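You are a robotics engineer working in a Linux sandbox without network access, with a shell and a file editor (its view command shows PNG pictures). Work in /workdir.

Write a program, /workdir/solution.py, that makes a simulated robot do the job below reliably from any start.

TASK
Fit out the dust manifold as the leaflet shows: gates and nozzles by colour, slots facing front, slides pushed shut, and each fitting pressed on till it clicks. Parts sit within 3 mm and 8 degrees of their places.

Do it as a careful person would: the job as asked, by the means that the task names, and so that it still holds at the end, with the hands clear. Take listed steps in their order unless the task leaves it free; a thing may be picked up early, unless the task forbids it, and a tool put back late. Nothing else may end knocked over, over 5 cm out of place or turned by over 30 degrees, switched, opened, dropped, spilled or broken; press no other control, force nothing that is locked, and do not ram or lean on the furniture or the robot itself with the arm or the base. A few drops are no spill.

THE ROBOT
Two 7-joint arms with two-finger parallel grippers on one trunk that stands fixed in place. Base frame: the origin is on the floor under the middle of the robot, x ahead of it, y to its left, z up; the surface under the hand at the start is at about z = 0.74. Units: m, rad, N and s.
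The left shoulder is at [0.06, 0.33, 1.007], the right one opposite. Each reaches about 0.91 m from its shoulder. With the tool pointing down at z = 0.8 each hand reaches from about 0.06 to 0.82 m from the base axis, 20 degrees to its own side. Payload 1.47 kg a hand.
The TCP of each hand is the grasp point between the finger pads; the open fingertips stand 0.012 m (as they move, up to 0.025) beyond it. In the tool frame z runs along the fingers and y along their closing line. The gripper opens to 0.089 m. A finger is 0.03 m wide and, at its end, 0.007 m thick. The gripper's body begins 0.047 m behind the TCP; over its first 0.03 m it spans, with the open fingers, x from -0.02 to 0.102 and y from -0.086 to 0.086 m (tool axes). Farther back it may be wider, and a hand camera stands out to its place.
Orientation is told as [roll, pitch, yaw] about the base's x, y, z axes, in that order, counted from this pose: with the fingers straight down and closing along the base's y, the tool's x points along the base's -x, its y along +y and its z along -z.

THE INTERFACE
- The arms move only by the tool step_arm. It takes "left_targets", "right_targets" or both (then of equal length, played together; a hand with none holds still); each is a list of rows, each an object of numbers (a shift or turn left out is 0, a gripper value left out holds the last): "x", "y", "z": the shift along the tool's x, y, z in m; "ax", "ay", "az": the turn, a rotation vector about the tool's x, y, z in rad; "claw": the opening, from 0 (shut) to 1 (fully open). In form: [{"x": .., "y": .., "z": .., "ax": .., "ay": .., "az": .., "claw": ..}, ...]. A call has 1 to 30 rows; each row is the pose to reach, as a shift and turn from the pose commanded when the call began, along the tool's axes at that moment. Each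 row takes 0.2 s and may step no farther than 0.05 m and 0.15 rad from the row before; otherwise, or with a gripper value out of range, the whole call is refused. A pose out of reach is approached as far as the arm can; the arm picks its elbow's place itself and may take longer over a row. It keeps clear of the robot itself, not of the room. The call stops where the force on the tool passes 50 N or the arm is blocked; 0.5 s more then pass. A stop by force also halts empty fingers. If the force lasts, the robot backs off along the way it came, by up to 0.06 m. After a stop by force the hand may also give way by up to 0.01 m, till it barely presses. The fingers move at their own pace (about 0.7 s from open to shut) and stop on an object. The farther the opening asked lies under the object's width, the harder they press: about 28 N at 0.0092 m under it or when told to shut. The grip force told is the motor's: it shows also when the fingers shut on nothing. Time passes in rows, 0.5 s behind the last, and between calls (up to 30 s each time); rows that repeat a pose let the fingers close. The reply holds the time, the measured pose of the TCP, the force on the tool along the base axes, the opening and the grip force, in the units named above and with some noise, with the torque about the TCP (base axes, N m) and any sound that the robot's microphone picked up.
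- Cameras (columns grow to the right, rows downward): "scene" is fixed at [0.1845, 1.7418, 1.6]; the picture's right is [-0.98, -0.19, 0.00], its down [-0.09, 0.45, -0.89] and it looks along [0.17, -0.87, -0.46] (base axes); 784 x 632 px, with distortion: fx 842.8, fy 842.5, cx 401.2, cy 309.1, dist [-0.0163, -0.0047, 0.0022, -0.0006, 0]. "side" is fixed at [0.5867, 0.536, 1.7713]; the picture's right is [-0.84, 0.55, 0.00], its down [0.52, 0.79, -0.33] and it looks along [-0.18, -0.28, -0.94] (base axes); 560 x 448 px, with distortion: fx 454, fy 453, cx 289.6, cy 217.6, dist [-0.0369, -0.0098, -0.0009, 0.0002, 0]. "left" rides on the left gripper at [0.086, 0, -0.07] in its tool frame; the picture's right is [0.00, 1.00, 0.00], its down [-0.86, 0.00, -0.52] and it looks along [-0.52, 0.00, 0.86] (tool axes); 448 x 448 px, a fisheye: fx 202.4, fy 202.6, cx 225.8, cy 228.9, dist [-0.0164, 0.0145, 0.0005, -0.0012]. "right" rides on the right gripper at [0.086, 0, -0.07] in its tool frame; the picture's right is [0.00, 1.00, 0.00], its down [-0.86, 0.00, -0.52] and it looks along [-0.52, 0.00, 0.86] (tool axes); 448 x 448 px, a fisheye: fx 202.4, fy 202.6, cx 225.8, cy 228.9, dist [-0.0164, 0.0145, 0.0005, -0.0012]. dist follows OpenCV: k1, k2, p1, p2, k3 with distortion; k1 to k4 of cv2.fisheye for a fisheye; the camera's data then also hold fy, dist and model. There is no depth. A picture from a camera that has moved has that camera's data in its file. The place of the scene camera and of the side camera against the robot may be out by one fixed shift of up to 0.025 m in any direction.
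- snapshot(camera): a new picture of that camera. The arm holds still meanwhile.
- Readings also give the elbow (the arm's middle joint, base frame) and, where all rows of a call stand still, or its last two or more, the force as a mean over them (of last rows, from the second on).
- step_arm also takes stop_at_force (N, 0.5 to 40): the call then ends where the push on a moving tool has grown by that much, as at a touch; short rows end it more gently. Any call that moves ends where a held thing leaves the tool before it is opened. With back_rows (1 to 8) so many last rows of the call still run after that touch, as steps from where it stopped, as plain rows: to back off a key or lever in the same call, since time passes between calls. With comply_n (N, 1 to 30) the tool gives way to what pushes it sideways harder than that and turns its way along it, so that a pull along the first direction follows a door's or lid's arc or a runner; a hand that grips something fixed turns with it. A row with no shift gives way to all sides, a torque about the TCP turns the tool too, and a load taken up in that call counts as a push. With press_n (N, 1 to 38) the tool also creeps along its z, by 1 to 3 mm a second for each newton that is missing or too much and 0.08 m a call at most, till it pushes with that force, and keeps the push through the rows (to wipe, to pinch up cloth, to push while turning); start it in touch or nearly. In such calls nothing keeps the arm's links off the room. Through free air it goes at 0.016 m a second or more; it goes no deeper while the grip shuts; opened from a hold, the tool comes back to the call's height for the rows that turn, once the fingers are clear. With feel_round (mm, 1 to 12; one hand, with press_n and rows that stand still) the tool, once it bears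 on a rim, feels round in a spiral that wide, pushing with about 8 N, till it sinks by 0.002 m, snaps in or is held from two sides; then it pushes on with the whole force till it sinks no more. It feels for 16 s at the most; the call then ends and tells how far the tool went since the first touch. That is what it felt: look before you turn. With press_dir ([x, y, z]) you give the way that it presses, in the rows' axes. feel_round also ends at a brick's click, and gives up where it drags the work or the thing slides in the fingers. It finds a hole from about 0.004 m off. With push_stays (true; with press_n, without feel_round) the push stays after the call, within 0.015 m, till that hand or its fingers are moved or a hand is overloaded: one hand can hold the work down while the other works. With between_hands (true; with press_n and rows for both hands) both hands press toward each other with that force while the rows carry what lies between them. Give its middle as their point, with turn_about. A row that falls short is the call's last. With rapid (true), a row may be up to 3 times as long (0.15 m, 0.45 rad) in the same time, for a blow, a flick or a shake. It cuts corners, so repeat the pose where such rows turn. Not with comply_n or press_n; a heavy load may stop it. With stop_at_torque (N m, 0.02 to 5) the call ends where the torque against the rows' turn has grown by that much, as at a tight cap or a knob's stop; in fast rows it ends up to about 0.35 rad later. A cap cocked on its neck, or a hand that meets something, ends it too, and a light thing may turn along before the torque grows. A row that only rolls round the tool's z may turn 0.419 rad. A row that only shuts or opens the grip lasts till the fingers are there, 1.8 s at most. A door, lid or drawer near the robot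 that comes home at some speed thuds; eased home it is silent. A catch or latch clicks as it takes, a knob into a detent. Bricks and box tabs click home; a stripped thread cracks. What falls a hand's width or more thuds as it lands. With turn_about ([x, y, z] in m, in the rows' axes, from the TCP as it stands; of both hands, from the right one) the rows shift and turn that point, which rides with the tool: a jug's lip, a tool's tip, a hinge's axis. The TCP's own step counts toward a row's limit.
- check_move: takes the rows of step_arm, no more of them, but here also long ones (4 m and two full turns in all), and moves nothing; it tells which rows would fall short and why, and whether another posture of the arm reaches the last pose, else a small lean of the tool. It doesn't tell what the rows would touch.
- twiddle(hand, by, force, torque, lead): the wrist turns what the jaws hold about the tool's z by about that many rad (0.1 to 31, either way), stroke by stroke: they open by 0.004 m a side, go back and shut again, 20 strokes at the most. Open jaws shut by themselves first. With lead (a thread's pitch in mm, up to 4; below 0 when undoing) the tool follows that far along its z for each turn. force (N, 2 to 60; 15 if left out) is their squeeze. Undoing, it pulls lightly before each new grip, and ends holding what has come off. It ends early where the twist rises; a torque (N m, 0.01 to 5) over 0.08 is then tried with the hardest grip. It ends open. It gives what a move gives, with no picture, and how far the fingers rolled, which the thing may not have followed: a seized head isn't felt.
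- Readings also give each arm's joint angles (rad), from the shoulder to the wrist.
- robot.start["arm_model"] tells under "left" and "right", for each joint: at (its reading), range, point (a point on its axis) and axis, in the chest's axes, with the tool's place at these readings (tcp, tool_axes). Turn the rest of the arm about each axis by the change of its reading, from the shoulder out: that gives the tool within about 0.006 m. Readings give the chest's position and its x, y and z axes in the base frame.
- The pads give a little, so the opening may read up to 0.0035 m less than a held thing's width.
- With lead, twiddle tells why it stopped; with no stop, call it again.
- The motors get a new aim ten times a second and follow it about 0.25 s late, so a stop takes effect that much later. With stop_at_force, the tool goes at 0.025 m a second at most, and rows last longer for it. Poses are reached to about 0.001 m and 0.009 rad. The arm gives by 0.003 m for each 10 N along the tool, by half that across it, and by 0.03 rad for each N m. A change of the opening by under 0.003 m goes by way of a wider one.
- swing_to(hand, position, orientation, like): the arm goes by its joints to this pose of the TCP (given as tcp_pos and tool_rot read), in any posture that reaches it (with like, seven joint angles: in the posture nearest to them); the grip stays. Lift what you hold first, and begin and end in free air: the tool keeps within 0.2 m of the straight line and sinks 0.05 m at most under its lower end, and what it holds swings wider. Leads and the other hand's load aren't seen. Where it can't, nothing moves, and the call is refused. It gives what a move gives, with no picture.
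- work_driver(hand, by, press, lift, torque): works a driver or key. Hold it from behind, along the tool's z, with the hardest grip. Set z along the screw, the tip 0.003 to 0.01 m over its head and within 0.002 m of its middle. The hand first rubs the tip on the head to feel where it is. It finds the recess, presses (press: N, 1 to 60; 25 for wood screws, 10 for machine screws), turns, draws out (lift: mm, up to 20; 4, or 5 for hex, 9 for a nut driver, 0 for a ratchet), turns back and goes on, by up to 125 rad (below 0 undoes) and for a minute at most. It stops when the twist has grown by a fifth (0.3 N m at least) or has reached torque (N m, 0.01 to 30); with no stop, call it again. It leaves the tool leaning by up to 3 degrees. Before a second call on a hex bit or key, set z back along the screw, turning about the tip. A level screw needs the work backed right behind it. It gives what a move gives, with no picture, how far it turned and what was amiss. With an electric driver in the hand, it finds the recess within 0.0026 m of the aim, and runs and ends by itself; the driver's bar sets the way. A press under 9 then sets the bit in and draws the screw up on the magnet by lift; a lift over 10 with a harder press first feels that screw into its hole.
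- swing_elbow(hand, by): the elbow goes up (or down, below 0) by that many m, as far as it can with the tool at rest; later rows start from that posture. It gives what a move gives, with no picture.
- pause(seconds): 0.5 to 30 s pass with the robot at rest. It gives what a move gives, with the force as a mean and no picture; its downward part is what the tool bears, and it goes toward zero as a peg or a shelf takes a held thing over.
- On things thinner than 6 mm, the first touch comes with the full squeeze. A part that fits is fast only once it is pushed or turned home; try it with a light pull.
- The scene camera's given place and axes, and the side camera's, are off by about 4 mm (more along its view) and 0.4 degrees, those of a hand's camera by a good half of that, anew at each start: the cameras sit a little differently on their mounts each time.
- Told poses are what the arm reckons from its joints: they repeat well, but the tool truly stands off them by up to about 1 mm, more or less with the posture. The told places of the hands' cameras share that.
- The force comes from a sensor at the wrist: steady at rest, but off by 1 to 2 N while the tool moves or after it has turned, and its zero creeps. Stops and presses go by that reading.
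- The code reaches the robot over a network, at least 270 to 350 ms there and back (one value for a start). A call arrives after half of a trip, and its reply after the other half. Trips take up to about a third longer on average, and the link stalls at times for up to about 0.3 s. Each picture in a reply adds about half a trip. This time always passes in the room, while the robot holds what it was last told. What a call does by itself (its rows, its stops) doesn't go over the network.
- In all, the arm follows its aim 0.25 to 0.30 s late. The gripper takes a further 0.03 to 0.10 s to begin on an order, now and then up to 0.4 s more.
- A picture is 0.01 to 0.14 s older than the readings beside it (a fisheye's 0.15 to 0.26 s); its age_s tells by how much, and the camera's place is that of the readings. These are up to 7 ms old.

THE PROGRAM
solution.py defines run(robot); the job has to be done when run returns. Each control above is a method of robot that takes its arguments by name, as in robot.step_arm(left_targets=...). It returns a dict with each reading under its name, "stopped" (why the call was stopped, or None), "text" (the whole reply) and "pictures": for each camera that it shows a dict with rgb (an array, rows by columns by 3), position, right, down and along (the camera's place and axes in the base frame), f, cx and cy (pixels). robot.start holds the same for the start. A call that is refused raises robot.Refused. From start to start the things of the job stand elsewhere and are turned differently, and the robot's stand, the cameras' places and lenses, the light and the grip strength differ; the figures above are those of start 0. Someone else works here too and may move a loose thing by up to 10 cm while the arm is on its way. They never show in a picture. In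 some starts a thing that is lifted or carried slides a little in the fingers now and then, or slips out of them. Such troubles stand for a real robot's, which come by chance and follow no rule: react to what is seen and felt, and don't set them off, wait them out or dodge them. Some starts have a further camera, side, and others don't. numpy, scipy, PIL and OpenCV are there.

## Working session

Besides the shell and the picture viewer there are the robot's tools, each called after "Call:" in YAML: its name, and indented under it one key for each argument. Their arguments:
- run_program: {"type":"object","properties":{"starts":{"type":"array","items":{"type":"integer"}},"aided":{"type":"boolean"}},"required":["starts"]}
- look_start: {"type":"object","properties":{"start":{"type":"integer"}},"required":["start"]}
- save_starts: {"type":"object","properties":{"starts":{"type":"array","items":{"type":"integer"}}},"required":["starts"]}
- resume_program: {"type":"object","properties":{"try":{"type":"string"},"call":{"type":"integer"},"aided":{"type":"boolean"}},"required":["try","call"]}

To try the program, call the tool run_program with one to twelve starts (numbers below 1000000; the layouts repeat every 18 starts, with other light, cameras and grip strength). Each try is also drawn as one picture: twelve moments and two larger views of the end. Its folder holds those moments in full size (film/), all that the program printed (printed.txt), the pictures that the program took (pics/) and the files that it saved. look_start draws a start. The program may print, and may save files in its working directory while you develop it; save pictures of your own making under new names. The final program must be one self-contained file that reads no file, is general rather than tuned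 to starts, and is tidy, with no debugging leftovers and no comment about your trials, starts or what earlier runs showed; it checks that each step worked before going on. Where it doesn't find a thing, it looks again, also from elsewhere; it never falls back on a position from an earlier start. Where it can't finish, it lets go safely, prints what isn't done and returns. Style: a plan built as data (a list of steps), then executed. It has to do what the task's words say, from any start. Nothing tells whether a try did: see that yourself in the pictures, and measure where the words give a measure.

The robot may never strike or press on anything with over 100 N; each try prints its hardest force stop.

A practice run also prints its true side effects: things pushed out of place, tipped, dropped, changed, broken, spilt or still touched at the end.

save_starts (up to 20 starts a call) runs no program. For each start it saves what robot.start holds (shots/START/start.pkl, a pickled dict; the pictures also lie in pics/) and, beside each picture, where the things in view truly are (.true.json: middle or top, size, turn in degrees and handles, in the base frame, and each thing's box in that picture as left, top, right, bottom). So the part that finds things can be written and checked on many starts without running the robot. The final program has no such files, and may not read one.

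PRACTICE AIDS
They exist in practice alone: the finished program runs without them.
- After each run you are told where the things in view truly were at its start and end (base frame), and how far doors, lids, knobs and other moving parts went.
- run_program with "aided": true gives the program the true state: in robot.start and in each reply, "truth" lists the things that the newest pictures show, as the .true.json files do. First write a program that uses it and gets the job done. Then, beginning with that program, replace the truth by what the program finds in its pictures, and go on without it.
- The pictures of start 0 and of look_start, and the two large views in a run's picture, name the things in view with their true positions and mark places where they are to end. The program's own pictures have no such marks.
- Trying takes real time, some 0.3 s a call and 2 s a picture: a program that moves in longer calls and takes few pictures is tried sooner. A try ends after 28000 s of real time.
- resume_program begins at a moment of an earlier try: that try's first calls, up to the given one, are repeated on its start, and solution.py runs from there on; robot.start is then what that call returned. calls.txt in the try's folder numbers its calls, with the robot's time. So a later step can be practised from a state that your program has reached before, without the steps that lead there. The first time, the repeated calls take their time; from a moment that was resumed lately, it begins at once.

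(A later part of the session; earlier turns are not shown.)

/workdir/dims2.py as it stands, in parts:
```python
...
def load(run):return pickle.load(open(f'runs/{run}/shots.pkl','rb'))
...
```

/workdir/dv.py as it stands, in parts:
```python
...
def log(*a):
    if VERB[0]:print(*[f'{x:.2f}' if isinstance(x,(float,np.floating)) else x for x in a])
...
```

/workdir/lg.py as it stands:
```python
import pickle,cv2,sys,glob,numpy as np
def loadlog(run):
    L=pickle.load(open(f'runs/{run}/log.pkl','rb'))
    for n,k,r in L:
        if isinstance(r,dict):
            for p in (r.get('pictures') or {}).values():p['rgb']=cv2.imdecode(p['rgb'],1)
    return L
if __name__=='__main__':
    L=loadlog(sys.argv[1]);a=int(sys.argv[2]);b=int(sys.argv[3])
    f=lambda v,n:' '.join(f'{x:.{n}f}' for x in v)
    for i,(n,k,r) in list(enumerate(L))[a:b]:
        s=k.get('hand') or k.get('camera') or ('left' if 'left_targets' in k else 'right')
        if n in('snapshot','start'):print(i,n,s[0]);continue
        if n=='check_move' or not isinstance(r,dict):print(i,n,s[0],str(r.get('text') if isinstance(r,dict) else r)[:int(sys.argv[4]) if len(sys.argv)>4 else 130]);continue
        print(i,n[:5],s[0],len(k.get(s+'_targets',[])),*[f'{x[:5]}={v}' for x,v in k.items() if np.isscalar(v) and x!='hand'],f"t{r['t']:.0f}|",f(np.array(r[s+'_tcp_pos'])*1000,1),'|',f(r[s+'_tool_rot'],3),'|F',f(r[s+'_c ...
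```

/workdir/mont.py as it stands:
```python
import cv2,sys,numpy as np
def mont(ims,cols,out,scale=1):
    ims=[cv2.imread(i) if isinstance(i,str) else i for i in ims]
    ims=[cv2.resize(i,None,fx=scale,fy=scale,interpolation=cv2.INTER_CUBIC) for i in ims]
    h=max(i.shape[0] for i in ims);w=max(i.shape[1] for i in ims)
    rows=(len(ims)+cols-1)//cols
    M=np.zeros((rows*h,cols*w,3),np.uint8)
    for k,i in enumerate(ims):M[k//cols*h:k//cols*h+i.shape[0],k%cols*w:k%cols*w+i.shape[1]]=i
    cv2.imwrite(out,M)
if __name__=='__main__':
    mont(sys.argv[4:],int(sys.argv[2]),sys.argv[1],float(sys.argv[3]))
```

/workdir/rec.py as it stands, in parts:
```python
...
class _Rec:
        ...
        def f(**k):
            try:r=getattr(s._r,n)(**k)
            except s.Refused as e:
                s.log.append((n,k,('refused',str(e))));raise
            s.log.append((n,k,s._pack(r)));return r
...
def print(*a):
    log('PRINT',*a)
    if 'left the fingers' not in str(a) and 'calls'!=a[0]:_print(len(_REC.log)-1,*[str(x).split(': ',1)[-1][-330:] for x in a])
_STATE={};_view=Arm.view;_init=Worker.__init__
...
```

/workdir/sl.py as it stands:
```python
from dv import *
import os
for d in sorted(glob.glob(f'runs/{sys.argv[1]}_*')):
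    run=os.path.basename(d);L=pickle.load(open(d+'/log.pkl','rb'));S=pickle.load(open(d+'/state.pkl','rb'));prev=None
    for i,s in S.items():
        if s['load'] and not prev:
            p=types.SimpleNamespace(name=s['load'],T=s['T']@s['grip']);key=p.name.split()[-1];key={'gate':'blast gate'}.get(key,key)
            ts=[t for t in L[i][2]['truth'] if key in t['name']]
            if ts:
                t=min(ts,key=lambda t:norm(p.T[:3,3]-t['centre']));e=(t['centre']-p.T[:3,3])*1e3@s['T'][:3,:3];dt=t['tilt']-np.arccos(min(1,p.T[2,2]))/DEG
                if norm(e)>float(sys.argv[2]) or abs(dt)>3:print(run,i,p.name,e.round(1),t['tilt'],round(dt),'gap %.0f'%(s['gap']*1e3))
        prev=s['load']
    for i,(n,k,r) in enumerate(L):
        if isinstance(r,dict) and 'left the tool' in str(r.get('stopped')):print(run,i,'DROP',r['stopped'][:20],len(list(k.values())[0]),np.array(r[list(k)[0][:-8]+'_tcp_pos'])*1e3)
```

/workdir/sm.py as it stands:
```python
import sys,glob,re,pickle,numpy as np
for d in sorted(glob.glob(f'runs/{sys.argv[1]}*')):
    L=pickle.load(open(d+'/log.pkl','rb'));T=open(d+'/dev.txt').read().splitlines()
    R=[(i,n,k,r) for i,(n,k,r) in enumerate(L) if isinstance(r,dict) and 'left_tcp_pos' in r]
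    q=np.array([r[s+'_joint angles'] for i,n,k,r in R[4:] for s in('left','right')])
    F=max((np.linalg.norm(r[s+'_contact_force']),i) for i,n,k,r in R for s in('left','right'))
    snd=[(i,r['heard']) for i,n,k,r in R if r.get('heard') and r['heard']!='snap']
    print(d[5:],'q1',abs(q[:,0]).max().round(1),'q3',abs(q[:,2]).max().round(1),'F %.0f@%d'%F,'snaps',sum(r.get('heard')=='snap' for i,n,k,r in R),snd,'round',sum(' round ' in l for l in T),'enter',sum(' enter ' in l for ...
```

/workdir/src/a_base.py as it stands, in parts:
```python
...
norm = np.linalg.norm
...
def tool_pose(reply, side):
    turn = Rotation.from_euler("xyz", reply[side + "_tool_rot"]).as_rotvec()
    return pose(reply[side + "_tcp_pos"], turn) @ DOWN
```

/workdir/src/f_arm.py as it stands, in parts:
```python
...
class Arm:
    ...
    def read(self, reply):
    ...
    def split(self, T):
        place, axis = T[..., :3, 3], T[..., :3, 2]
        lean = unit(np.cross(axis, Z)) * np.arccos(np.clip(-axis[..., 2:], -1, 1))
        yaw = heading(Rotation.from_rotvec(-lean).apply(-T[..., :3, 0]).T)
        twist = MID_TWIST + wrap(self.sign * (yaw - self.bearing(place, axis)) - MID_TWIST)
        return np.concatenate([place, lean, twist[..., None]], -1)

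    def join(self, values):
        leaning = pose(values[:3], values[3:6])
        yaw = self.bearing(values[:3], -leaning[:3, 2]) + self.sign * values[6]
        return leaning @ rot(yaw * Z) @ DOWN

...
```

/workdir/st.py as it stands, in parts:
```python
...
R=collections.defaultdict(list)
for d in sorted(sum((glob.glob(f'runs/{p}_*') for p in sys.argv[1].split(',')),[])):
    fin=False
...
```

Call:
run_program:
  starts: [22,23,24,25,26,27,28,29,30,31,32,33]
  aided: true

```text
start 22: the program ran to its end; ended at 270 s after 111 calls; force stops 0; side effects: none; picture: runs/011_start22/film.png
truly, at the start (base frame, m): gate slide middle [0.562, 0.105, 0.751], turned 47.0 degrees; gate slide middle [0.659, 0.099, 0.751], turned -22.0 degrees; gate slide middle [0.555, -0.061, 0.751], turned -153.0 degrees; blast gate middle [0.629, 0.236, 0.765], turned -65.0 degrees; hose nozzle middle [0.616, -0.159, 0.769], turned -97.0 degrees; blast gate middle [0.598, 0.443, 0.765], turned -128.0 degrees; hose nozzle middle [0.644, -0.075, 0.767], turned -56.0 degrees; blast gate middle [0.53, 0.292, 0.765], turned -87.0 degrees; hose nozzle middle [0.535, -0.368, 0.765], turned 175.0 degrees; pipe end cap middle [0.753, 0.367, 0.773], turned 37.0 degrees; vacuum hose cuff middle [0.707, -0.273, 0.773], turned 47.0 degrees
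truly, at the end (base frame, m): gate slide middle [0.562, 0.105, 0.751], turned 47.0 degrees; gate slide middle [0.659, 0.1, 0.751], turned -22.0 degrees; gate slide middle [0.555, -0.061, 0.751], turned -153.0 degrees; blast gate middle [0.74, 0.135, 0.839], turned -90.0 degrees; hose nozzle middle [0.616, -0.159, 0.769], turned -97.0 degrees; blast gate middle [0.74, 0.04, 0.839], turned -90.0 degrees; hose nozzle middle [0.647, -0.107, 0.767], turned -69.0 degrees; blast gate middle [0.629, -0.047, 0.765], turned 134.0 degrees; hose nozzle middle [0.535, -0.368, 0.765], turned 175.0 degrees; pipe end cap middle [0.753, 0.367, 0.773], turned 37.0 degrees; vacuum hose cuff middle [0.707, -0.273, 0.773], turned 47.0 degrees; pipe rest middle [0.707, -0.273, 0.746], turned -57.0 degrees; leaflet middle [0.978, -0.094, 0.873], turned -80.0 degrees; pipe rest middle [0.753, 0.367, 0.746], turned -72.0 degrees
102 the left arm did not get there: it fell short
105 the left arm did not get there: it fell short
108 the left arm did not get there: it fell short
110 press on the blue gate, slot to the front; shut the red gate with a slide; shut the yellow gate with a slide; shut the blue gate with a slide; press on the red nozzle; press on the yellow nozzle; press on the blue nozzle; press on the end cap; press on the hose cuff; look the work over; take the hands clear

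start 23: the program ran to its end; ended at 603 s after 252 calls; force stops 0; side effects: none; picture: runs/011_start23/film.png
truly, at the start (base frame, m): gate slide middle [0.384, 0.269, 0.751], turned -62.0 degrees; gate slide middle [0.43, 0.174, 0.751], turned -74.0 degrees; gate slide middle [0.513, 0.013, 0.751], turned -153.0 degrees; blast gate middle [0.491, 0.338, 0.765], turned -120.0 degrees; hose nozzle middle [0.382, -0.143, 0.769], turned -112.0 degrees; blast gate middle [0.362, 0.523, 0.765], turned -29.0 degrees; hose nozzle middle [0.379, -0.022, 0.767], turned 26.0 degrees; blast gate middle [0.405, 0.373, 0.765], turned -87.0 degrees; hose nozzle middle [0.518, -0.155, 0.765], turned 173.0 degrees; pipe end cap middle [0.543, 0.488, 0.773], turned 10.0 degrees; vacuum hose cuff middle [0.509, -0.252, 0.773], turned 9.0 degrees; pipe rest middle [0.509, -0.252, 0.746], turned -95.0 degrees; leaflet middle [0.779, 0.076, 0.873], turned -80.0 degrees
truly, at the end (base frame, m): gate slide middle [0.384, 0.269, 0.751], turned -62.0 degrees; gate slide middle [0.43, 0.174, 0.751], turned -74.0 degrees; gate slide middle [0.492, 0.304, 0.751], turned -57.0 degrees; blast gate middle [0.59, 0.235, 0.839], turned -90.0 degrees; hose nozzle middle [0.382, -0.143, 0.769], turned -112.0 degrees; blast gate middle [0.59, 0.14, 0.839], turned -91.0 degrees; hose nozzle middle [0.379, -0.022, 0.767], turned 26.0 degrees; blast gate middle [0.59, 0.045, 0.839], turned -90.0 degrees; hose nozzle middle [0.518, -0.155, 0.765], turned 173.0 degrees; pipe end cap middle [0.543, 0.488, 0.773], turned 10.0 degrees; vacuum hose cuff middle [0.509, -0.252, 0.773], turned 9.0 degrees; pipe rest middle [0.543, 0.488, 0.746], turned -99.0 degrees
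172 the red gate's slide did not go into its slot
229 the red gate's slide did not go into its slot
252 shut the red gate with a slide; shut the yellow gate with a slide; shut the blue gate with a slide; press on the red nozzle; press on the yellow nozzle; press on the blue nozzle; press on the end cap; press on the hose cuff; look the work over; take the hands clear

start 24: the program ran to its end; ended at 1163 s after 481 calls; force stops 0; side effects: none; picture: runs/011_start24/film.png
truly, at the start (base frame, m): gate slide middle [0.469, 0.148, 0.751], turned -77.0 degrees; gate slide middle [0.562, 0.085, 0.751], turned 48.0 degrees; gate slide middle [0.456, 0.006, 0.751], turned 151.0 degrees; blast gate middle [0.63, 0.179, 0.765], turned -99.0 degrees; hose nozzle middle [0.602, -0.166, 0.769], turned -118.0 degrees; blast gate middle [0.636, 0.385, 0.765], turned -116.0 degrees; hose nozzle middle [0.518, -0.146, 0.767], turned 72.0 degrees; blast gate middle [0.45, 0.245, 0.765], turned -120.0 degrees; hose nozzle middle [0.64, -0.362, 0.765], turned 97.0 degrees; pipe end cap middle [0.744, 0.417, 0.773], turned -3.0 degrees; vacuum hose cuff middle [0.731, -0.324, 0.773], turned 11.0 degrees; pipe rest middle [0.731, -0.324, 0.746], turned -93.0 degrees
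truly, at the end (base frame, m): gate slide middle [0.685, -0.055, 0.848], turned -90.0 degrees; gate slide middle [0.684, 0.04, 0.848], turned -90.0 degrees; gate slide middle [0.684, 0.135, 0.848], turned -90.0 degrees; blast gate middle [0.69, 0.135, 0.839], turned -90.0 degrees; hose nozzle middle [0.69, 0.135, 0.875], turned -74.0 degrees; blast gate middle [0.69, 0.04, 0.839], turned -90.0 degrees; hose nozzle middle [0.69, 0.04, 0.873], turned 61.0 degrees; blast gate middle [0.69, -0.055, 0.839], turned -90.0 degrees; hose nozzle middle [0.69, -0.055, 0.871], turned -177.0 degrees; pipe end cap middle [0.69, 0.204, 0.782], turned 0.0 degrees; vacuum hose cuff middle [0.69, -0.136, 0.782], turned 2.0 degrees
198 the red gate's slide did not go into its slot
481 The manifold is fitted out.

start 25: the program ran to its end; ended at 1676 s after 762 calls; force stops 0; side effects: dm cuff on the floor; picture: runs/011_start25/film.png
truly, at the start (base frame, m): gate slide middle [0.442, 0.291, 0.751], turned -116.0 degrees; gate slide middle [0.334, 0.149, 0.751], turned -33.0 degrees; gate slide middle [0.49, -0.021, 0.751], turned -88.0 degrees; blast gate middle [0.439, 0.379, 0.765], turned 80.0 degrees; hose nozzle middle [0.348, -0.097, 0.769], turned -57.0 degrees; blast gate middle [0.502, 0.571, 0.765], turned -116.0 degrees; hose nozzle middle [0.415, 0.003, 0.767], turned -7.0 degrees; blast gate middle [0.313, 0.384, 0.765], turned -61.0 degrees; hose nozzle middle [0.435, -0.271, 0.765], turned -119.0 degrees; pipe end cap middle [0.558, 0.465, 0.773], turned 41.0 degrees; vacuum hose cuff middle [0.59, -0.089, 0.773], turned 25.0 degrees; pipe rest middle [0.59, -0.089, 0.746], turned -79.0 degrees
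truly, at the end (base frame, m): gate slide middle [0.534, 0.14, 0.848], turned -90.0 degrees; gate slide middle [0.534, 0.045, 0.848], turned -90.0 degrees; gate slide middle [0.534, 0.235, 0.848], turned -90.0 degrees; blast gate middle [0.54, 0.235, 0.839], turned -90.0 degrees; hose nozzle middle [0.54, 0.235, 0.875], turned -11.0 degrees; blast gate middle [0.54, 0.14, 0.839], turned -90.0 degrees; hose nozzle middle [0.54, 0.14, 0.874], turned 10.0 degrees; blast gate middle [0.54, 0.045, 0.839], turned -90.0 degrees; hose nozzle middle [0.54, 0.045, 0.871], turned -94.0 degrees; pipe end cap middle [0.54, 0.304, 0.782], turned 180.0 degrees; vacuum hose cuff middle [0.119, -0.395, 0.026], turned -73.0 degrees; pipe rest middle [0.558, 0.465, 0.746], turned -69.0 degrees
478 the hose cuff is not in sight
517 the hose cuff is not in sight
556 the hose cuff is not in sight
607 the hose cuff is not in sight
658 the hose cuff is not in sight
709 the hose cuff is not in sight
760 the hose cuff is not in sight
762 The manifold is fitted out.

start 26: the program ran to its end; ended at 1732 s after 669 calls; force stops 0; side effects: none; picture: runs/011_start26/film.png
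truly, at the start (base frame, m): gate slide middle [0.52, 0.359, 0.751], turned 127.0 degrees; gate slide middle [0.546, 0.234, 0.751], turned -114.0 degrees; gate slide middle [0.563, 0.018, 0.751], turned 94.0 degrees; blast gate middle [0.495, 0.44, 0.765], turned -88.0 degrees; hose nozzle middle [0.435, -0.008, 0.769], turned -83.0 degrees; blast gate middle [0.544, 0.648, 0.765], turned 38.0 degrees; hose nozzle middle [0.462, 0.078, 0.767], turned 134.0 degrees; blast gate middle [0.533, 0.53, 0.765], turned -40.0 degrees; hose nozzle middle [0.429, -0.153, 0.765], turned 43.0 degrees; pipe end cap middle [0.653, 0.574, 0.773], turned 6.0 degrees; vacuum hose cuff middle [0.703, -0.057, 0.773], turned 18.0 degrees; pipe rest middle [0.703, -0.057, 0.746], turned -86.0 degrees
truly, at the end (base frame, m): gate slide middle [0.634, 0.145, 0.848], turned -90.0 degrees; gate slide middle [0.634, 0.24, 0.848], turned -90.0 degrees; gate slide middle [0.634, 0.335, 0.848], turned -90.0 degrees; blast gate middle [0.64, 0.335, 0.839], turned -90.0 degrees; hose nozzle middle [0.64, 0.335, 0.875], turned 0.0 degrees; blast gate middle [0.64, 0.24, 0.839], turned -90.0 degrees; hose nozzle middle [0.64, 0.24, 0.873], turned 148.0 degrees; blast gate middle [0.64, 0.145, 0.839], turned -90.0 degrees; hose nozzle middle [0.64, 0.145, 0.871], turned 87.0 degrees; pipe end cap middle [0.64, 0.404, 0.782], turned 180.0 degrees; vacuum hose cuff middle [0.704, -0.063, 0.773], turned -176.0 degrees
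385 the hose cuff is not in sight
424 the hose cuff is not in sight
463 the hose cuff is not in sight
514 the hose cuff is not in sight
565 the hose cuff is not in sight
616 the hose cuff is not in sight
667 the hose cuff is not in sight
669 The manifold is fitted out.

start 27: the program ran to its end; ended at 1997 s after 811 calls; force stops 0; side effects: dm nozzle red on the floor; picture: runs/011_start27/film.png
truly, at the start (base frame, m): gate slide middle [0.571, 0.325, 0.751], turned -149.0 degrees; gate slide middle [0.537, 0.195, 0.751], turned -108.0 degrees; gate slide middle [0.559, 0.081, 0.751], turned -77.0 degrees; blast gate middle [0.611, 0.418, 0.765], turned -97.0 degrees; hose nozzle middle [0.52, -0.111, 0.769], turned -119.0 degrees; blast gate middle [0.645, 0.64, 0.765], turned -70.0 degrees; hose nozzle middle [0.478, 0.047, 0.767], turned 109.0 degrees; blast gate middle [0.447, 0.492, 0.765], turned -82.0 degrees; hose nozzle middle [0.595, -0.242, 0.765], turned -114.0 degrees; pipe end cap middle [0.704, 0.517, 0.773], turned 57.0 degrees; vacuum hose cuff middle [0.625, -0.121, 0.773], turned 0.0 degrees; pipe rest middle [0.625, -0.121, 0.746], turned -105.0 degrees
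truly, at the end (base frame, m): gate slide middle [0.684, 0.19, 0.848], turned -90.0 degrees; gate slide middle [0.684, 0.095, 0.848], turned -90.0 degrees; gate slide middle [0.684, 0.286, 0.848], turned -90.0 degrees; blast gate middle [0.69, 0.285, 0.839], turned -90.0 degrees; hose nozzle middle [0.205, 0.169, 0.021], turned -148.0 degrees; blast gate middle [0.69, 0.19, 0.839], turned -90.0 degrees; hose nozzle middle [0.69, 0.19, 0.873], turned 154.0 degrees; blast gate middle [0.69, 0.095, 0.839], turned -90.0 degrees; hose nozzle middle [0.69, 0.095, 0.872], turned 168.0 degrees; pipe end cap middle [0.702, 0.515, 0.773], turned 38.0 degrees; vacuum hose cuff middle [0.69, 0.014, 0.782], turned 0.0 degrees
261 the red nozzle is not in sight
302 the red nozzle is not in sight
343 the red nozzle is not in sight
453 the end cap is not in sight
492 the end cap is not in sight
531 the end cap is not in sight
641 the red nozzle is not in sight
697 the red nozzle is not in sight
753 the red nozzle is not in sight
809 the red nozzle is not in sight
811 The manifold is fitted out.

start 28: the program ran to its end; ended at 1716 s after 649 calls; force stops 0; side effects: none; picture: runs/011_start28/film.png
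truly, at the start (base frame, m): gate slide middle [0.467, 0.222, 0.751], turned 9.0 degrees; gate slide middle [0.597, 0.087, 0.751], turned 55.0 degrees; gate slide middle [0.47, 0.134, 0.751], turned 57.0 degrees; blast gate middle [0.596, 0.255, 0.765], turned -87.0 degrees; hose nozzle middle [0.524, -0.092, 0.769], turned -168.0 degrees; blast gate middle [0.656, 0.52, 0.765], turned -86.0 degrees; hose nozzle middle [0.609, -0.097, 0.767], turned 98.0 degrees; blast gate middle [0.455, 0.396, 0.765], turned -82.0 degrees; hose nozzle middle [0.515, -0.276, 0.765], turned -175.0 degrees; pipe end cap middle [0.627, 0.376, 0.773], turned 39.0 degrees; vacuum hose cuff middle [0.636, -0.229, 0.773], turned 28.0 degrees
truly, at the end (base frame, m): gate slide middle [0.684, 0.089, 0.848], turned -90.0 degrees; gate slide middle [0.684, 0.185, 0.848], turned -90.0 degrees; gate slide middle [0.685, -0.006, 0.848], turned -89.0 degrees; blast gate middle [0.69, 0.185, 0.839], turned -90.0 degrees; hose nozzle middle [0.69, 0.185, 0.876], turned -136.0 degrees; blast gate middle [0.69, 0.09, 0.839], turned -90.0 degrees; hose nozzle middle [0.69, 0.09, 0.873], turned 95.0 degrees; blast gate middle [0.69, -0.005, 0.839], turned -89.0 degrees; hose nozzle middle [0.69, -0.005, 0.872], turned 73.0 degrees; pipe end cap middle [0.69, 0.254, 0.782], turned 0.0 degrees; vacuum hose cuff middle [1.058, -0.134, 0.767], turned 173.0 degrees
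365 the hose cuff is not in sight
404 the hose cuff is not in sight
443 the hose cuff is not in sight
494 the hose cuff is not in sight
545 the hose cuff is not in sight
596 the hose cuff is not in sight
647 the hose cuff is not in sight
649 The manifold is fitted out.

start 29: the program ran to its end; ended at 724 s after 290 calls; force stops 0; side effects: none; picture: runs/011_start29/film.png
truly, at the start (base frame, m): gate slide middle [0.356, 0.323, 0.751], turned 142.0 degrees; gate slide middle [0.483, 0.121, 0.751], turned -43.0 degrees; gate slide middle [0.361, 0.11, 0.751], turned -6.0 degrees; blast gate middle [0.488, 0.367, 0.765], turned -90.0 degrees; hose nozzle middle [0.382, -0.001, 0.769], turned -124.0 degrees; blast gate middle [0.493, 0.564, 0.765], turned -87.0 degrees; hose nozzle middle [0.475, -0.073, 0.767], turned -121.0 degrees; blast gate middle [0.39, 0.419, 0.765], turned -93.0 degrees; hose nozzle middle [0.444, -0.222, 0.765], turned -76.0 degrees; pipe end cap middle [0.507, 0.457, 0.773], turned 55.0 degrees; vacuum hose cuff middle [0.673, -0.055, 0.773], turned 15.0 degrees; pipe rest middle [0.507, 0.457, 0.746], turned -55.0 degrees; leaflet middle [0.747, 0.306, 0.873], turned -84.0 degrees; pipe rest middle [0.673, -0.055, 0.746], turned -89.0 degrees
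truly, at the end (base frame, m): gate slide middle [0.584, 0.285, 0.848], turned -90.0 degrees; gate slide middle [0.584, 0.19, 0.848], turned -90.0 degrees; gate slide middle [0.584, 0.095, 0.848], turned -90.0 degrees; blast gate middle [0.59, 0.285, 0.839], turned -90.0 degrees; hose nozzle middle [0.59, 0.285, 0.875], turned -81.0 degrees; blast gate middle [0.59, 0.19, 0.839], turned -90.0 degrees; hose nozzle middle [0.59, 0.19, 0.873], turned -93.0 degrees; blast gate middle [0.59, 0.095, 0.839], turned -90.0 degrees; hose nozzle middle [0.59, 0.095, 0.871], turned -31.0 degrees; pipe end cap middle [0.59, 0.354, 0.782], turned 180.0 degrees; vacuum hose cuff middle [0.59, 0.014, 0.782], turned 0.0 degrees; pipe rest middle [0.507, 0.457, 0.746], turned -55.0 degrees
290 The manifold is fitted out.

start 30: the program ran to its end; ended at 2255 s after 758 calls; force stops 0; side effects: none; picture: runs/011_start30/film.png
truly, at the start (base frame, m): gate slide middle [0.611, 0.189, 0.751], turned -95.0 degrees; gate slide middle [0.635, 0.02, 0.751], turned -84.0 degrees; gate slide middle [0.537, 0.102, 0.751], turned -100.0 degrees; blast gate middle [0.634, 0.29, 0.765], turned -93.0 degrees; hose nozzle middle [0.586, -0.09, 0.769], turned -179.0 degrees; blast gate middle [0.547, 0.498, 0.765], turned -9.0 degrees; hose nozzle middle [0.674, -0.11, 0.767], turned -120.0 degrees; blast gate middle [0.556, 0.419, 0.765], turned -90.0 degrees; hose nozzle middle [0.699, -0.348, 0.765], turned -146.0 degrees; pipe end cap middle [0.689, 0.455, 0.773], turned 20.0 degrees; vacuum hose cuff middle [0.692, -0.22, 0.773], turned -11.0 degrees; pipe rest middle [0.692, -0.22, 0.746], turned -116.0 degrees
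truly, at the end (base frame, m): gate slide middle [0.734, -0.005, 0.848], turned -90.0 degrees; gate slide middle [0.734, 0.09, 0.848], turned -90.0 degrees; gate slide middle [0.734, 0.186, 0.848], turned -90.0 degrees; blast gate middle [0.74, 0.185, 0.839], turned -90.0 degrees; hose nozzle middle [0.741, 0.185, 0.876], turned 177.0 degrees; blast gate middle [0.74, 0.09, 0.839], turned -90.0 degrees; hose nozzle middle [0.74, 0.09, 0.873], turned -153.0 degrees; blast gate middle [0.74, -0.005, 0.839], turned -90.0 degrees; hose nozzle middle [0.74, -0.005, 0.871], turned 156.0 degrees; pipe end cap middle [0.74, 0.254, 0.782], turned -180.0 degrees; vacuum hose cuff middle [0.73, -0.213, 0.773], turned 88.0 degrees
336 the yellow nozzle could not be taken
418 the yellow nozzle could not be taken
554 the end cap has slid too far in the fingers
597 the end cap did not click
654 the hose cuff is not in sight
663 the hose cuff is not in sight
672 the hose cuff is not in sight
693 the hose cuff is not in sight
714 the hose cuff is not in sight
735 the hose cuff is not in sight
756 the hose cuff is not in sight
758 The manifold is fitted out.

start 31: the program ran to its end; ended at 2075 s after 756 calls; force stops 0; side effects: none; picture: runs/011_start31/film.png
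truly, at the start (base frame, m): gate slide middle [0.377, 0.289, 0.751], turned -140.0 degrees; gate slide middle [0.358, 0.194, 0.751], turned -64.0 degrees; gate slide middle [0.47, 0.188, 0.751], turned -81.0 degrees; blast gate middle [0.512, 0.295, 0.765], turned -76.0 degrees; hose nozzle middle [0.394, -0.073, 0.769], turned -8.0 degrees; blast gate middle [0.46, 0.568, 0.765], turned 179.0 degrees; hose nozzle middle [0.525, 0.016, 0.767], turned -61.0 degrees; blast gate middle [0.447, 0.382, 0.765], turned -86.0 degrees; hose nozzle middle [0.434, -0.204, 0.765], turned -36.0 degrees; pipe end cap middle [0.567, 0.43, 0.773], turned 36.0 degrees; vacuum hose cuff middle [0.526, -0.145, 0.773], turned -10.0 degrees; pipe rest middle [0.526, -0.145, 0.746], turned -115.0 degrees; pipe rest middle [0.567, 0.43, 0.746], turned -74.0 degrees
truly, at the end (base frame, m): gate slide middle [0.584, 0.19, 0.848], turned -90.0 degrees; gate slide middle [0.584, 0.095, 0.848], turned -90.0 degrees; gate slide middle [0.584, 0.285, 0.848], turned -90.0 degrees; blast gate middle [0.59, 0.285, 0.839], turned -90.0 degrees; hose nozzle middle [0.59, 0.285, 0.875], turned 15.0 degrees; blast gate middle [0.59, 0.19, 0.839], turned -90.0 degrees; hose nozzle middle [0.59, 0.19, 0.874], turned -61.0 degrees; blast gate middle [0.59, 0.095, 0.839], turned -90.0 degrees; hose nozzle middle [0.59, 0.095, 0.871], turned -40.0 degrees; pipe end cap middle [0.568, 0.43, 0.773], turned -161.0 degrees; vacuum hose cuff middle [0.542, -0.136, 0.776], turned 86.0 degrees; pipe rest middle [0.568, 0.431, 0.746], turned -74.0 degrees
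396 the end cap is not in sight
435 the end cap is not in sight
474 the end cap is not in sight
508 the hose cuff is not in sight
529 the hose cuff is not in sight
550 the hose cuff is not in sight
601 the end cap is not in sight
652 the end cap is not in sight
703 the end cap is not in sight
754 the end cap is not in sight
756 The manifold is fitted out.

start 32: the program ran to its end; ended at 454 s after 205 calls; force stops 0; side effects: dm gate yellow on the floor; picture: runs/011_start32/film.png
truly, at the start (base frame, m): gate slide middle [0.5, 0.245, 0.751], turned -97.0 degrees; gate slide middle [0.521, 0.146, 0.751], turned -116.0 degrees; gate slide middle [0.578, 0.059, 0.751], turned 85.0 degrees; blast gate middle [0.596, 0.233, 0.765], turned -66.0 degrees; hose nozzle middle [0.489, -0.15, 0.769], turned -105.0 degrees; blast gate middle [0.587, 0.553, 0.765], turned -149.0 degrees; hose nozzle middle [0.46, -0.036, 0.767], turned -67.0 degrees; blast gate middle [0.6, 0.387, 0.765], turned -66.0 degrees; hose nozzle middle [0.613, -0.134, 0.765], turned -13.0 degrees; pipe end cap middle [0.694, 0.459, 0.773], turned 37.0 degrees; vacuum hose cuff middle [0.738, -0.162, 0.773], turned 0.0 degrees; pipe rest middle [0.738, -0.162, 0.746], turned -104.0 degrees
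truly, at the end (base frame, m): gate slide middle [0.486, 0.256, 0.751], turned -130.0 degrees; gate slide middle [0.496, 0.156, 0.751], turned -64.0 degrees; gate slide middle [0.578, 0.059, 0.751], turned 85.0 degrees; blast gate middle [0.69, 0.235, 0.839], turned -90.0 degrees; hose nozzle middle [0.489, -0.15, 0.769], turned -105.0 degrees; blast gate middle [0.412, 0.422, 0.028], turned -104.0 degrees; hose nozzle middle [0.46, -0.036, 0.767], turned -67.0 degrees; blast gate middle [0.6, 0.387, 0.765], turned -66.0 degrees; hose nozzle middle [0.613, -0.134, 0.765], turned -13.0 degrees; pipe end cap middle [0.694, 0.459, 0.773], turned 37.0 degrees; vacuum hose cuff middle [0.738, -0.162, 0.773], turned 0.0 degrees
117 the yellow gate is not in sight
160 the yellow gate is not in sight
203 the yellow gate is not in sight
205 e, slot to the front; press on the blue gate, slot to the front; shut the red gate with a slide; shut the yellow gate with a slide; shut the blue gate with a slide; press on the red nozzle; press on the yellow nozzle; press on the blue nozzle; press on the end cap; press on the hose cuff; look the work over; take the hands clear

start 33: the program ran to its end; ended at 702 s after 286 calls; force stops 0; side effects: none; picture: runs/011_start33/film.png
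truly, at the start (base frame, m): gate slide middle [0.529, 0.307, 0.751], turned -107.0 degrees; gate slide middle [0.433, 0.367, 0.751], turned 123.0 degrees; gate slide middle [0.473, 0.186, 0.751], turned -53.0 degrees; blast gate middle [0.526, 0.425, 0.765], turned -115.0 degrees; hose nozzle middle [0.445, 0.036, 0.769], turned -89.0 degrees; blast gate middle [0.566, 0.67, 0.765], turned -89.0 degrees; hose nozzle middle [0.555, 0.086, 0.767], turned 155.0 degrees; blast gate middle [0.438, 0.528, 0.765], turned -52.0 degrees; hose nozzle middle [0.556, -0.126, 0.765], turned -144.0 degrees; pipe end cap middle [0.736, 0.539, 0.773], turned 53.0 degrees; vacuum hose cuff middle [0.673, -0.021, 0.773], turned -9.0 degrees
truly, at the end (base frame, m): gate slide middle [0.634, 0.335, 0.848], turned -90.0 degrees; gate slide middle [0.433, 0.367, 0.751], turned 123.0 degrees; gate slide middle [0.526, 0.236, 0.751], turned 70.0 degrees; blast gate middle [0.64, 0.335, 0.839], turned -90.0 degrees; hose nozzle middle [0.445, 0.036, 0.769], turned -89.0 degrees; blast gate middle [0.64, 0.24, 0.839], turned -90.0 degrees; hose nozzle middle [0.555, 0.086, 0.767], turned 155.0 degrees; blast gate middle [0.64, 0.145, 0.839], turned -90.0 degrees; hose nozzle middle [0.556, -0.126, 0.765], turned -144.0 degrees; pipe end cap middle [0.736, 0.539, 0.773], turned 53.0 degrees; vacuum hose cuff middle [0.673, -0.021, 0.773], turned -9.0 degrees
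261 the yellow gate's slide did not go into its slot
286 shut the yellow gate with a slide; shut the blue gate with a slide; press on the red nozzle; press on the yellow nozzle; press on the blue nozzle; press on the end cap; press on the hose cuff; look the work over; take the hands clear
```

```bash
cd /workdir; cat > dr.py <<'E'
from dv import *
import os
for d in sorted(sum((glob.glob(f'runs/{p}_*') for p in sys.argv[1].split(',')),[])):
    run=os.path.basename(d);L=pickle.load(open(d+'/log.pkl','rb'));T=open(d+'/dev.txt').read().splitlines()
    for a,l in enumerate(T):
        if 'left the fingers' in l:
            i=int(l.split()[0]);n,k,r=L[i];key=l.split(' left the')[0].split()[-1].replace('gate','blast');side=k.get('hand') or list(k)[0][:-8]
            before=[t for j in range(i) if isinstance(L[j][2],dict) for t in L[j][2].get('truth') or [] if key in t['name']]
            new=[(j,t) for j in range(i,min(i+9,len(L))) if isinstance(L[j][2],dict) for t in L[j][2].get('truth') or [] if key in t['name'] and not any(norm(np.subtract(t['centre'],b['centre']))<.0005 and b['yaw']==t['yaw'] for b in before)]
            P=tool_pose(r,side);f=lambda v:','.join('%.0f'%(x*1e3) for x in v)
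            print(run[9:],i,'T' if 'TEST' in T[a-1] else 'REAL',key,f(P[:3,3]),'->',*[f"{f(t['centre'])}/{t['tilt']}" for j,t in new[-1:]],r.get('heard') or '')
E
python dr.py 011 | paste - -; python sm.py 011 | cut -d' ' -f1-7,14-
```

```text
22 99 T blast 643,39,882 -> 629,-47,765/180 	23 120 REAL slide 494,84,894 -> 529,39,751/0 thud
23 250 REAL slide 463,254,819 -> 492,304,751/0 	24 48 T blast 627,171,883 -> 630,180,765/0 
24 93 T blast 636,251,855 -> 637,287,765/0 	24 159 T slide 530,100,806 -> 516,113,755/6 
24 316 T nozzle 535,-119,831 -> 520,-152,767/0 	24 363 T nozzle 637,-132,918 -> 643,-154,765/0 
24 400 T cap 691,235,869 -> 711,227,767/90 thud	25 204 T blast 349,314,815 -> 301,382,765/0 
25 252 T slide 431,185,898 -> 467,220,751/0 	25 380 T nozzle 464,-85,830 -> 459,-132,765/0 
25 439 T cuff 541,-71,870 -> 119,-395,26/180 	26 68 T blast 550,610,803 -> 552,632,765/0 
26 212 T nozzle 546,239,894 -> 556,125,761/104 	26 346 T cuff 674,-30,832 -> 704,-63,773/90 
27 86 T blast 496,391,811 -> 471,441,765/0 	27 180 T slide 549,113,852 -> 575,123,751/0 
27 219 T nozzle 639,285,941 -> 205,169,21/104 thud	27 356 T nozzle 640,190,937 -> 564,281,767/0 thud
27 414 T cap 693,493,856 -> 702,515,773/90 	27 544 T cuff 661,-67,860 -> 593,16,766/0 
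28 208 T nozzle 622,-14,934 -> 615,-63,767/0 thud	28 248 T nozzle 570,-160,832 -> 529,-196,765/0 
28 285 T cap 680,300,865 -> 663,316,767/90 	28 326 T cuff 672,-171,816 -> 1058,-134,767/90 
29 150 T slide 447,91,796 -> 451,94,751/0 	30 75 T blast 579,402,852 -> 556,415,765/0 
30 225 T nozzle 636,48,835 -> 625,-7,769/0 	30 260 REAL nozzle 671,-81,927 -> 751,-165,767/180 
30 530 T cap 736,285,866 -> 732,338,754/180 	30 645 T cuff 720,-156,860 -> 730,-213,773/163 
31 49 T blast 518,291,882 -> 512,294,765/0 thud	31 90 T blast 472,513,803 -> 464,529,765/0 
31 131 T blast 476,293,836 -> 463,330,765/0 	31 197 T slide 380,288,797 -> 369,262,751/0 
31 268 T nozzle 494,171,852 -> 476,132,769/0 	31 320 T nozzle 514,19,878 -> 513,17,765/0 thud
31 357 T cap 576,415,838 -> 568,430,773/90 	31 487 T cuff 575,-54,859 -> 542,-136,776/170 
32 75 T blast 641,141,880 -> 412,422,28/65 	33 46 T blast 571,361,881 -> 506,227,765/0 
33 92 T blast 580,416,894 -> 577,428,765/0 	33 181 T slide 498,222,818 -> 519,214,751/0 
33 198 REAL slide 509,234,899 -> 517,288,742/160 	33 284 REAL slide 514,239,900 -> 526,236,751/0 
011_start22 q1 1.1 q3 1.7 F 12@51 0 nofollow 0 lost 0 elbow 7 refused []
011_start23 q1 1.2 q3 0.7 F 25@84 enter 14 nofollow 0 lost 0 elbow 1 refused []
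011_start24 q1 1.1 q3 1.0 F 15@142 enter 10 nofollow 0 lost 4 elbow 12 refused []
011_start25 q1 1.4 q3 0.8 F 13@421 1 enter 3 nofollow 0 lost 2 elbow 8 refused []
011_start26 q1 1.9 q3 1.8 F 12@289 3 nofollow 0 lost 1 elbow 14 refused []
011_start27 q1 1.5 q3 1.0 F 16@586 thud'), (356, 'thud')] round 1 enter 3 nofollow 0 lost 1 elbow 31 refused []
011_start28 q1 1.0 q3 0.8 F 11@309 enter 3 nofollow 0 lost 2 elbow 9 refused []
011_start29 q1 1.3 q3 0.8 F 12@215 3 nofollow 0 lost 0 elbow 2 refused []
011_start30 q1 1.5 q3 1.2 F 11@246 7 nofollow 0 lost 28 elbow 15 refused []
011_start31 q1 1.3 q3 0.9 F 12@288 round 1 enter 3 nofollow 0 lost 9 elbow 17 refused []
011_start32 q1 1.2 q3 0.9 F 13@50 0 enter 0 nofollow 0 lost 2 elbow 5 refused []
011_start33 q1 2.1 q3 1.8 F 3@237 8 nofollow 0 lost 4 elbow 10 refused []
```

```bash
cd /workdir && python sl.py 011 2.2 | grep -v DROP; for r in 23 24 33; do grep -E "held|enter|PRINT" runs/011_start$r/dev.txt | awk '$1>110 && $1<265' | grep -B1 -A1 -E "enter" | grep -v '^--' | sed -E 's/ enter \[([0-9.]+) .*(True|False)/e\1\2/; s/True/ /; s/False/ok /' | tr '\n' ' ' | sed -E 's/ ([0-9]+  held)/\n\1/g' | cut -c1-330; echo; done
```

```text
011_start23 72 yellow gate [ 1.   0.9 12.7] 2 2 gap 58
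011_start23 102 blue gate [-0.9  0.   7. ] 1 1 gap 58
011_start23 137 red gate's slide [4.4 0.5 4.7] 13 13 gap 44
011_start23 198 red gate's slide [-1.6  0.3  1.9] 4 4 gap 44
011_start27 66 yellow gate [-0.   0.2  4. ] 1 1 gap 58
011_start28 99 blue gate [-1.6 -0.4  8.8] 2 2 gap 56
011_start30 92 yellow gate [-1.3 -0.3 -0. ] 5 5 gap 56
011_start30 132 red gate's slide [-0.3  0.5  2.3] 4 4 gap 44
011_start33 230 yellow gate's slide [3.3 0.3 8.7] 160 160 gap 44
137  held 0.88 [0.21 0.02 0.03] [0.12 -0.03 -0.11] 0.90 [-0.48 0 -0.44] [0 -2.1 0] 139 e46.2ok  144 e46.1ok  149 e45.4ok  154 e45.5ok  159 e45.6ok  164 e45.5ok  169 e45.8ok  172 PRINT shut the red gate with a slide: the red gate's slide did not go into its slot
198  held 0.83 [-0.65 -0 0.23] [-0.02 1.0 0.03] 0.92 [-0.72 -0.01 0.99] [0 2.7 -0] 200 e47.3  205 e52.0  208 e47.1ok  213 e52.0  216 e47.2  221 e46.9ok  226 e47.0ok  229 PRINT shut the red gate with a slide: the red gate's slide did not go into its slot 

177  held 0.88 [-1.1 -0.05 -0.1] [0.21 -0.09 -0.18] 0.92 [-0.83 -0.05 -1.0] [0 0.61 0] 179 e50.1  182 e49.9  185 e52.8  188 e49.6  191 e49.8  194 e50.1  197 e53.0  198 PRINT shut the red gate with a slide: the red gate's slide did not go into its slot
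220  held 0.94 [0.14 0.02 0.25] [-0.01 0.25 -0.02] 0.96 [-0.12 0.03 0.5] [-0 0.32 0] 222 e46.2ok 
245  held 0.81 [-0.99 -0.07 0.42] [0.06 0.35 -0.01] 0.85 [-1.1 -0.08 0.43] [-0 0.51 0] 247 e46.0ok  

153  held 0.85 [0.16 0.02 -0.31] [0.02 -0.79 -0.03] 0.87 [0.26 0.01 -0.59] [-0 -1.2 -0] 155 e45.9ok  181 PRINT shut the yellow gate with a slide: the yellow gate's slide left the fingers
230  held 0.74 [-0.18 -0.01 -0.13] [-0.03 -0.02 0.03] 0.82 [0.18 -0 8.8] [-0 16.2 0] 232 e46.4ok  237 e46.7ok  242 e51.7  245 e47.8  250 e46.6ok  255 e49.0  260 e51.4  261 PRINT shut the yellow gate with a slide: the yellow gate's slide did not go into its slot 
```

```bash
cd /workdir && ls && wc -l src/*.py && cat build.py && cat stress.py && cat rec.py
```

```text
b1.py
b2.py
b2s.py
build.py
cam0.py
ch.py
cw.py
d1.py
d2.py
d3.py
d_view_old.py
dims.py
dims2.py
dr.py
dv.py
ed.py
ex1.py
fs.py
ld.py
ld2.py
lg.py
lib0.py
mont.py
pics
rec.py
runs
se.py
shots
sl.py
sm.py
solution.py
src
st.py
start0
stress.py
t1.py
t10.py
t11.py
t12.py
t13.py
t14.py
t15.py
t2.py
t3.py
t4.py
t5.py
t6.py
t7.py
t8.py
t9.py
tr.py
v
   77 src/a_base.py
   69 src/b_mesh.py
  106 src/c_shapes.py
  266 src/d_view.py
  219 src/e1_parts.py
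  260 src/e2_world.py
  190 src/f_arm.py
  538 src/g_job.py
   38 src/h_plan.py
 1763 total
import glob,sys,re,ast
s=''.join(open(f).read() for f in sorted(glob.glob('src/*.py')))
if sys.argv[1]=='dev':s+=''.join(open(f).read() for f in sys.argv[2:])+open('rec.py').read()
else:
    s=re.sub(r'\n *if [^\n]*:\n +log\([^\n]*\)(?=\n( *)\S|\n\n)',lambda m:'' if m.group(1) is None or len(m.group(1))<=len(re.match(r'\n( *)',m.group(0)).group(1)) else m.group(0),s)
    s=re.sub(r'\n +log\([^\n]*\)(?=\n)','',s)
ast.parse(s);open('solution.py','w').write(s)
_send=Arm.send;_rs=[]
ATTEMPTS=4
def _s(a,poses,gap=None,along=None,**o):
    if not _rs:_rs.append(np.random.default_rng(int(a.robot.start['pictures']['left']['rgb'].sum())))
    if a.load and along is None and len(poses)>7 and not a.load.fell and not getattr(a.load,'tried',0):
        a.load.tried=1
        if _rs[0].random()<(0.25 if isinstance(a.load,Slide) else 0.7 if a.load.rest else 0.4):
            k=_rs[0].integers(1,len(poses)-3);t=a.targets(poses[:k+3])
            for row in t[a.side+'_targets'][k:]:row['claw']=min(1,(a.gap+0.02)/OPEN)
            a.read(a.robot.step_arm(**t));a.aim=a.T if a.stopped else poses[:k+3][-1];log('TESTDROP',k,len(poses))
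            part,a.load=a.load,None;part.known,part.fell=False,True
            raise Setback(f"the {part.name} left the fingers")
    return _send(a,poses,gap,along,**o)
Arm.send=_s
_co=carry_out
def carry_out(f,s):
    return _co(f,s) or 'gate' not in s.text
import pickle as _pk, time as _tm, traceback as _tb
class _Rec:
    def __init__(s,robot):
        s._r=robot;s.start=robot.start;s.Refused=robot.Refused;s.log=[('start',{},s._pack(robot.start))]
    def _pack(s,r):
        if not isinstance(r,dict):return r
        r=dict(r)
        if r.get('pictures'):r['pictures']={c:dict(p,rgb=cv2.imencode('.png',p['rgb'])[1]) for c,p in r['pictures'].items() if c in('left','right')}
        return r
    def __getattr__(s,n):
        def f(**k):
            try:r=getattr(s._r,n)(**k)
            except s.Refused as e:
                s.log.append((n,k,('refused',str(e))));raise
            s.log.append((n,k,s._pack(r)));return r
        return f
_run=run
def run(robot):
    global _REC
    _REC=r=_Rec(robot);t=_tm.process_time()
    try:_run(r)
    except Exception:print(_tb.format_exc()[-600:])
    finally:
        _pk.dump(r.log,open('log.pkl','wb'));print('calls',len(r.log),'pics',sum(l[0]=='snapshot' for l in r.log),'cpu %.0f'%(_tm.process_time()-t))
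np.set_printoptions(precision=2,suppress=True,linewidth=200)
_LOG=[];_print=print
def log(*a):
    _LOG.append(f'{len(_REC.log)-1} '+' '.join(f'{x:.2f}' if isinstance(x,(float,np.floating)) else '['+' '.join(f'{v:.2f}'.rstrip('0').rstrip('.') if abs(v)<1 else f'{v:.1f}' for v in x)+']' if isinstance(x,np.ndarray) else str(x) for x in a))
    open('dev.txt','a').write(_LOG[-1]+'\n')
def print(*a):
    log('PRINT',*a)
    if 'left the fingers' not in str(a) and 'calls'!=a[0]:_print(len(_REC.log)-1,*[str(x).split(': ',1)[-1][-330:] for x in a])
_STATE={};_view=Arm.view;_init=Worker.__init__
def _i(s,r):
    global _W
    _W=s;_init(s,r)
def _v(a):
    v=_view(a);w=_W.world
    _STATE[len(_REC.log)-1]=dict(side=a.side,T=a.T,mount=a.mount,gap=a.gap,load=a.load and a.load.name,grip=a.grip,manifold=w.manifold.T,surveyed=w.surveyed,leaflet=w.leaflet.T,parts={n:(p.T,p.known,p.fitted,p.support,p.handled,p.rest and p.rest.T,p.fell) for n,p in w.parts.items()})
    _pk.dump(_STATE,open('state.pkl','wb'));return v
Worker.__init__=_i;Arm.view=_v
```

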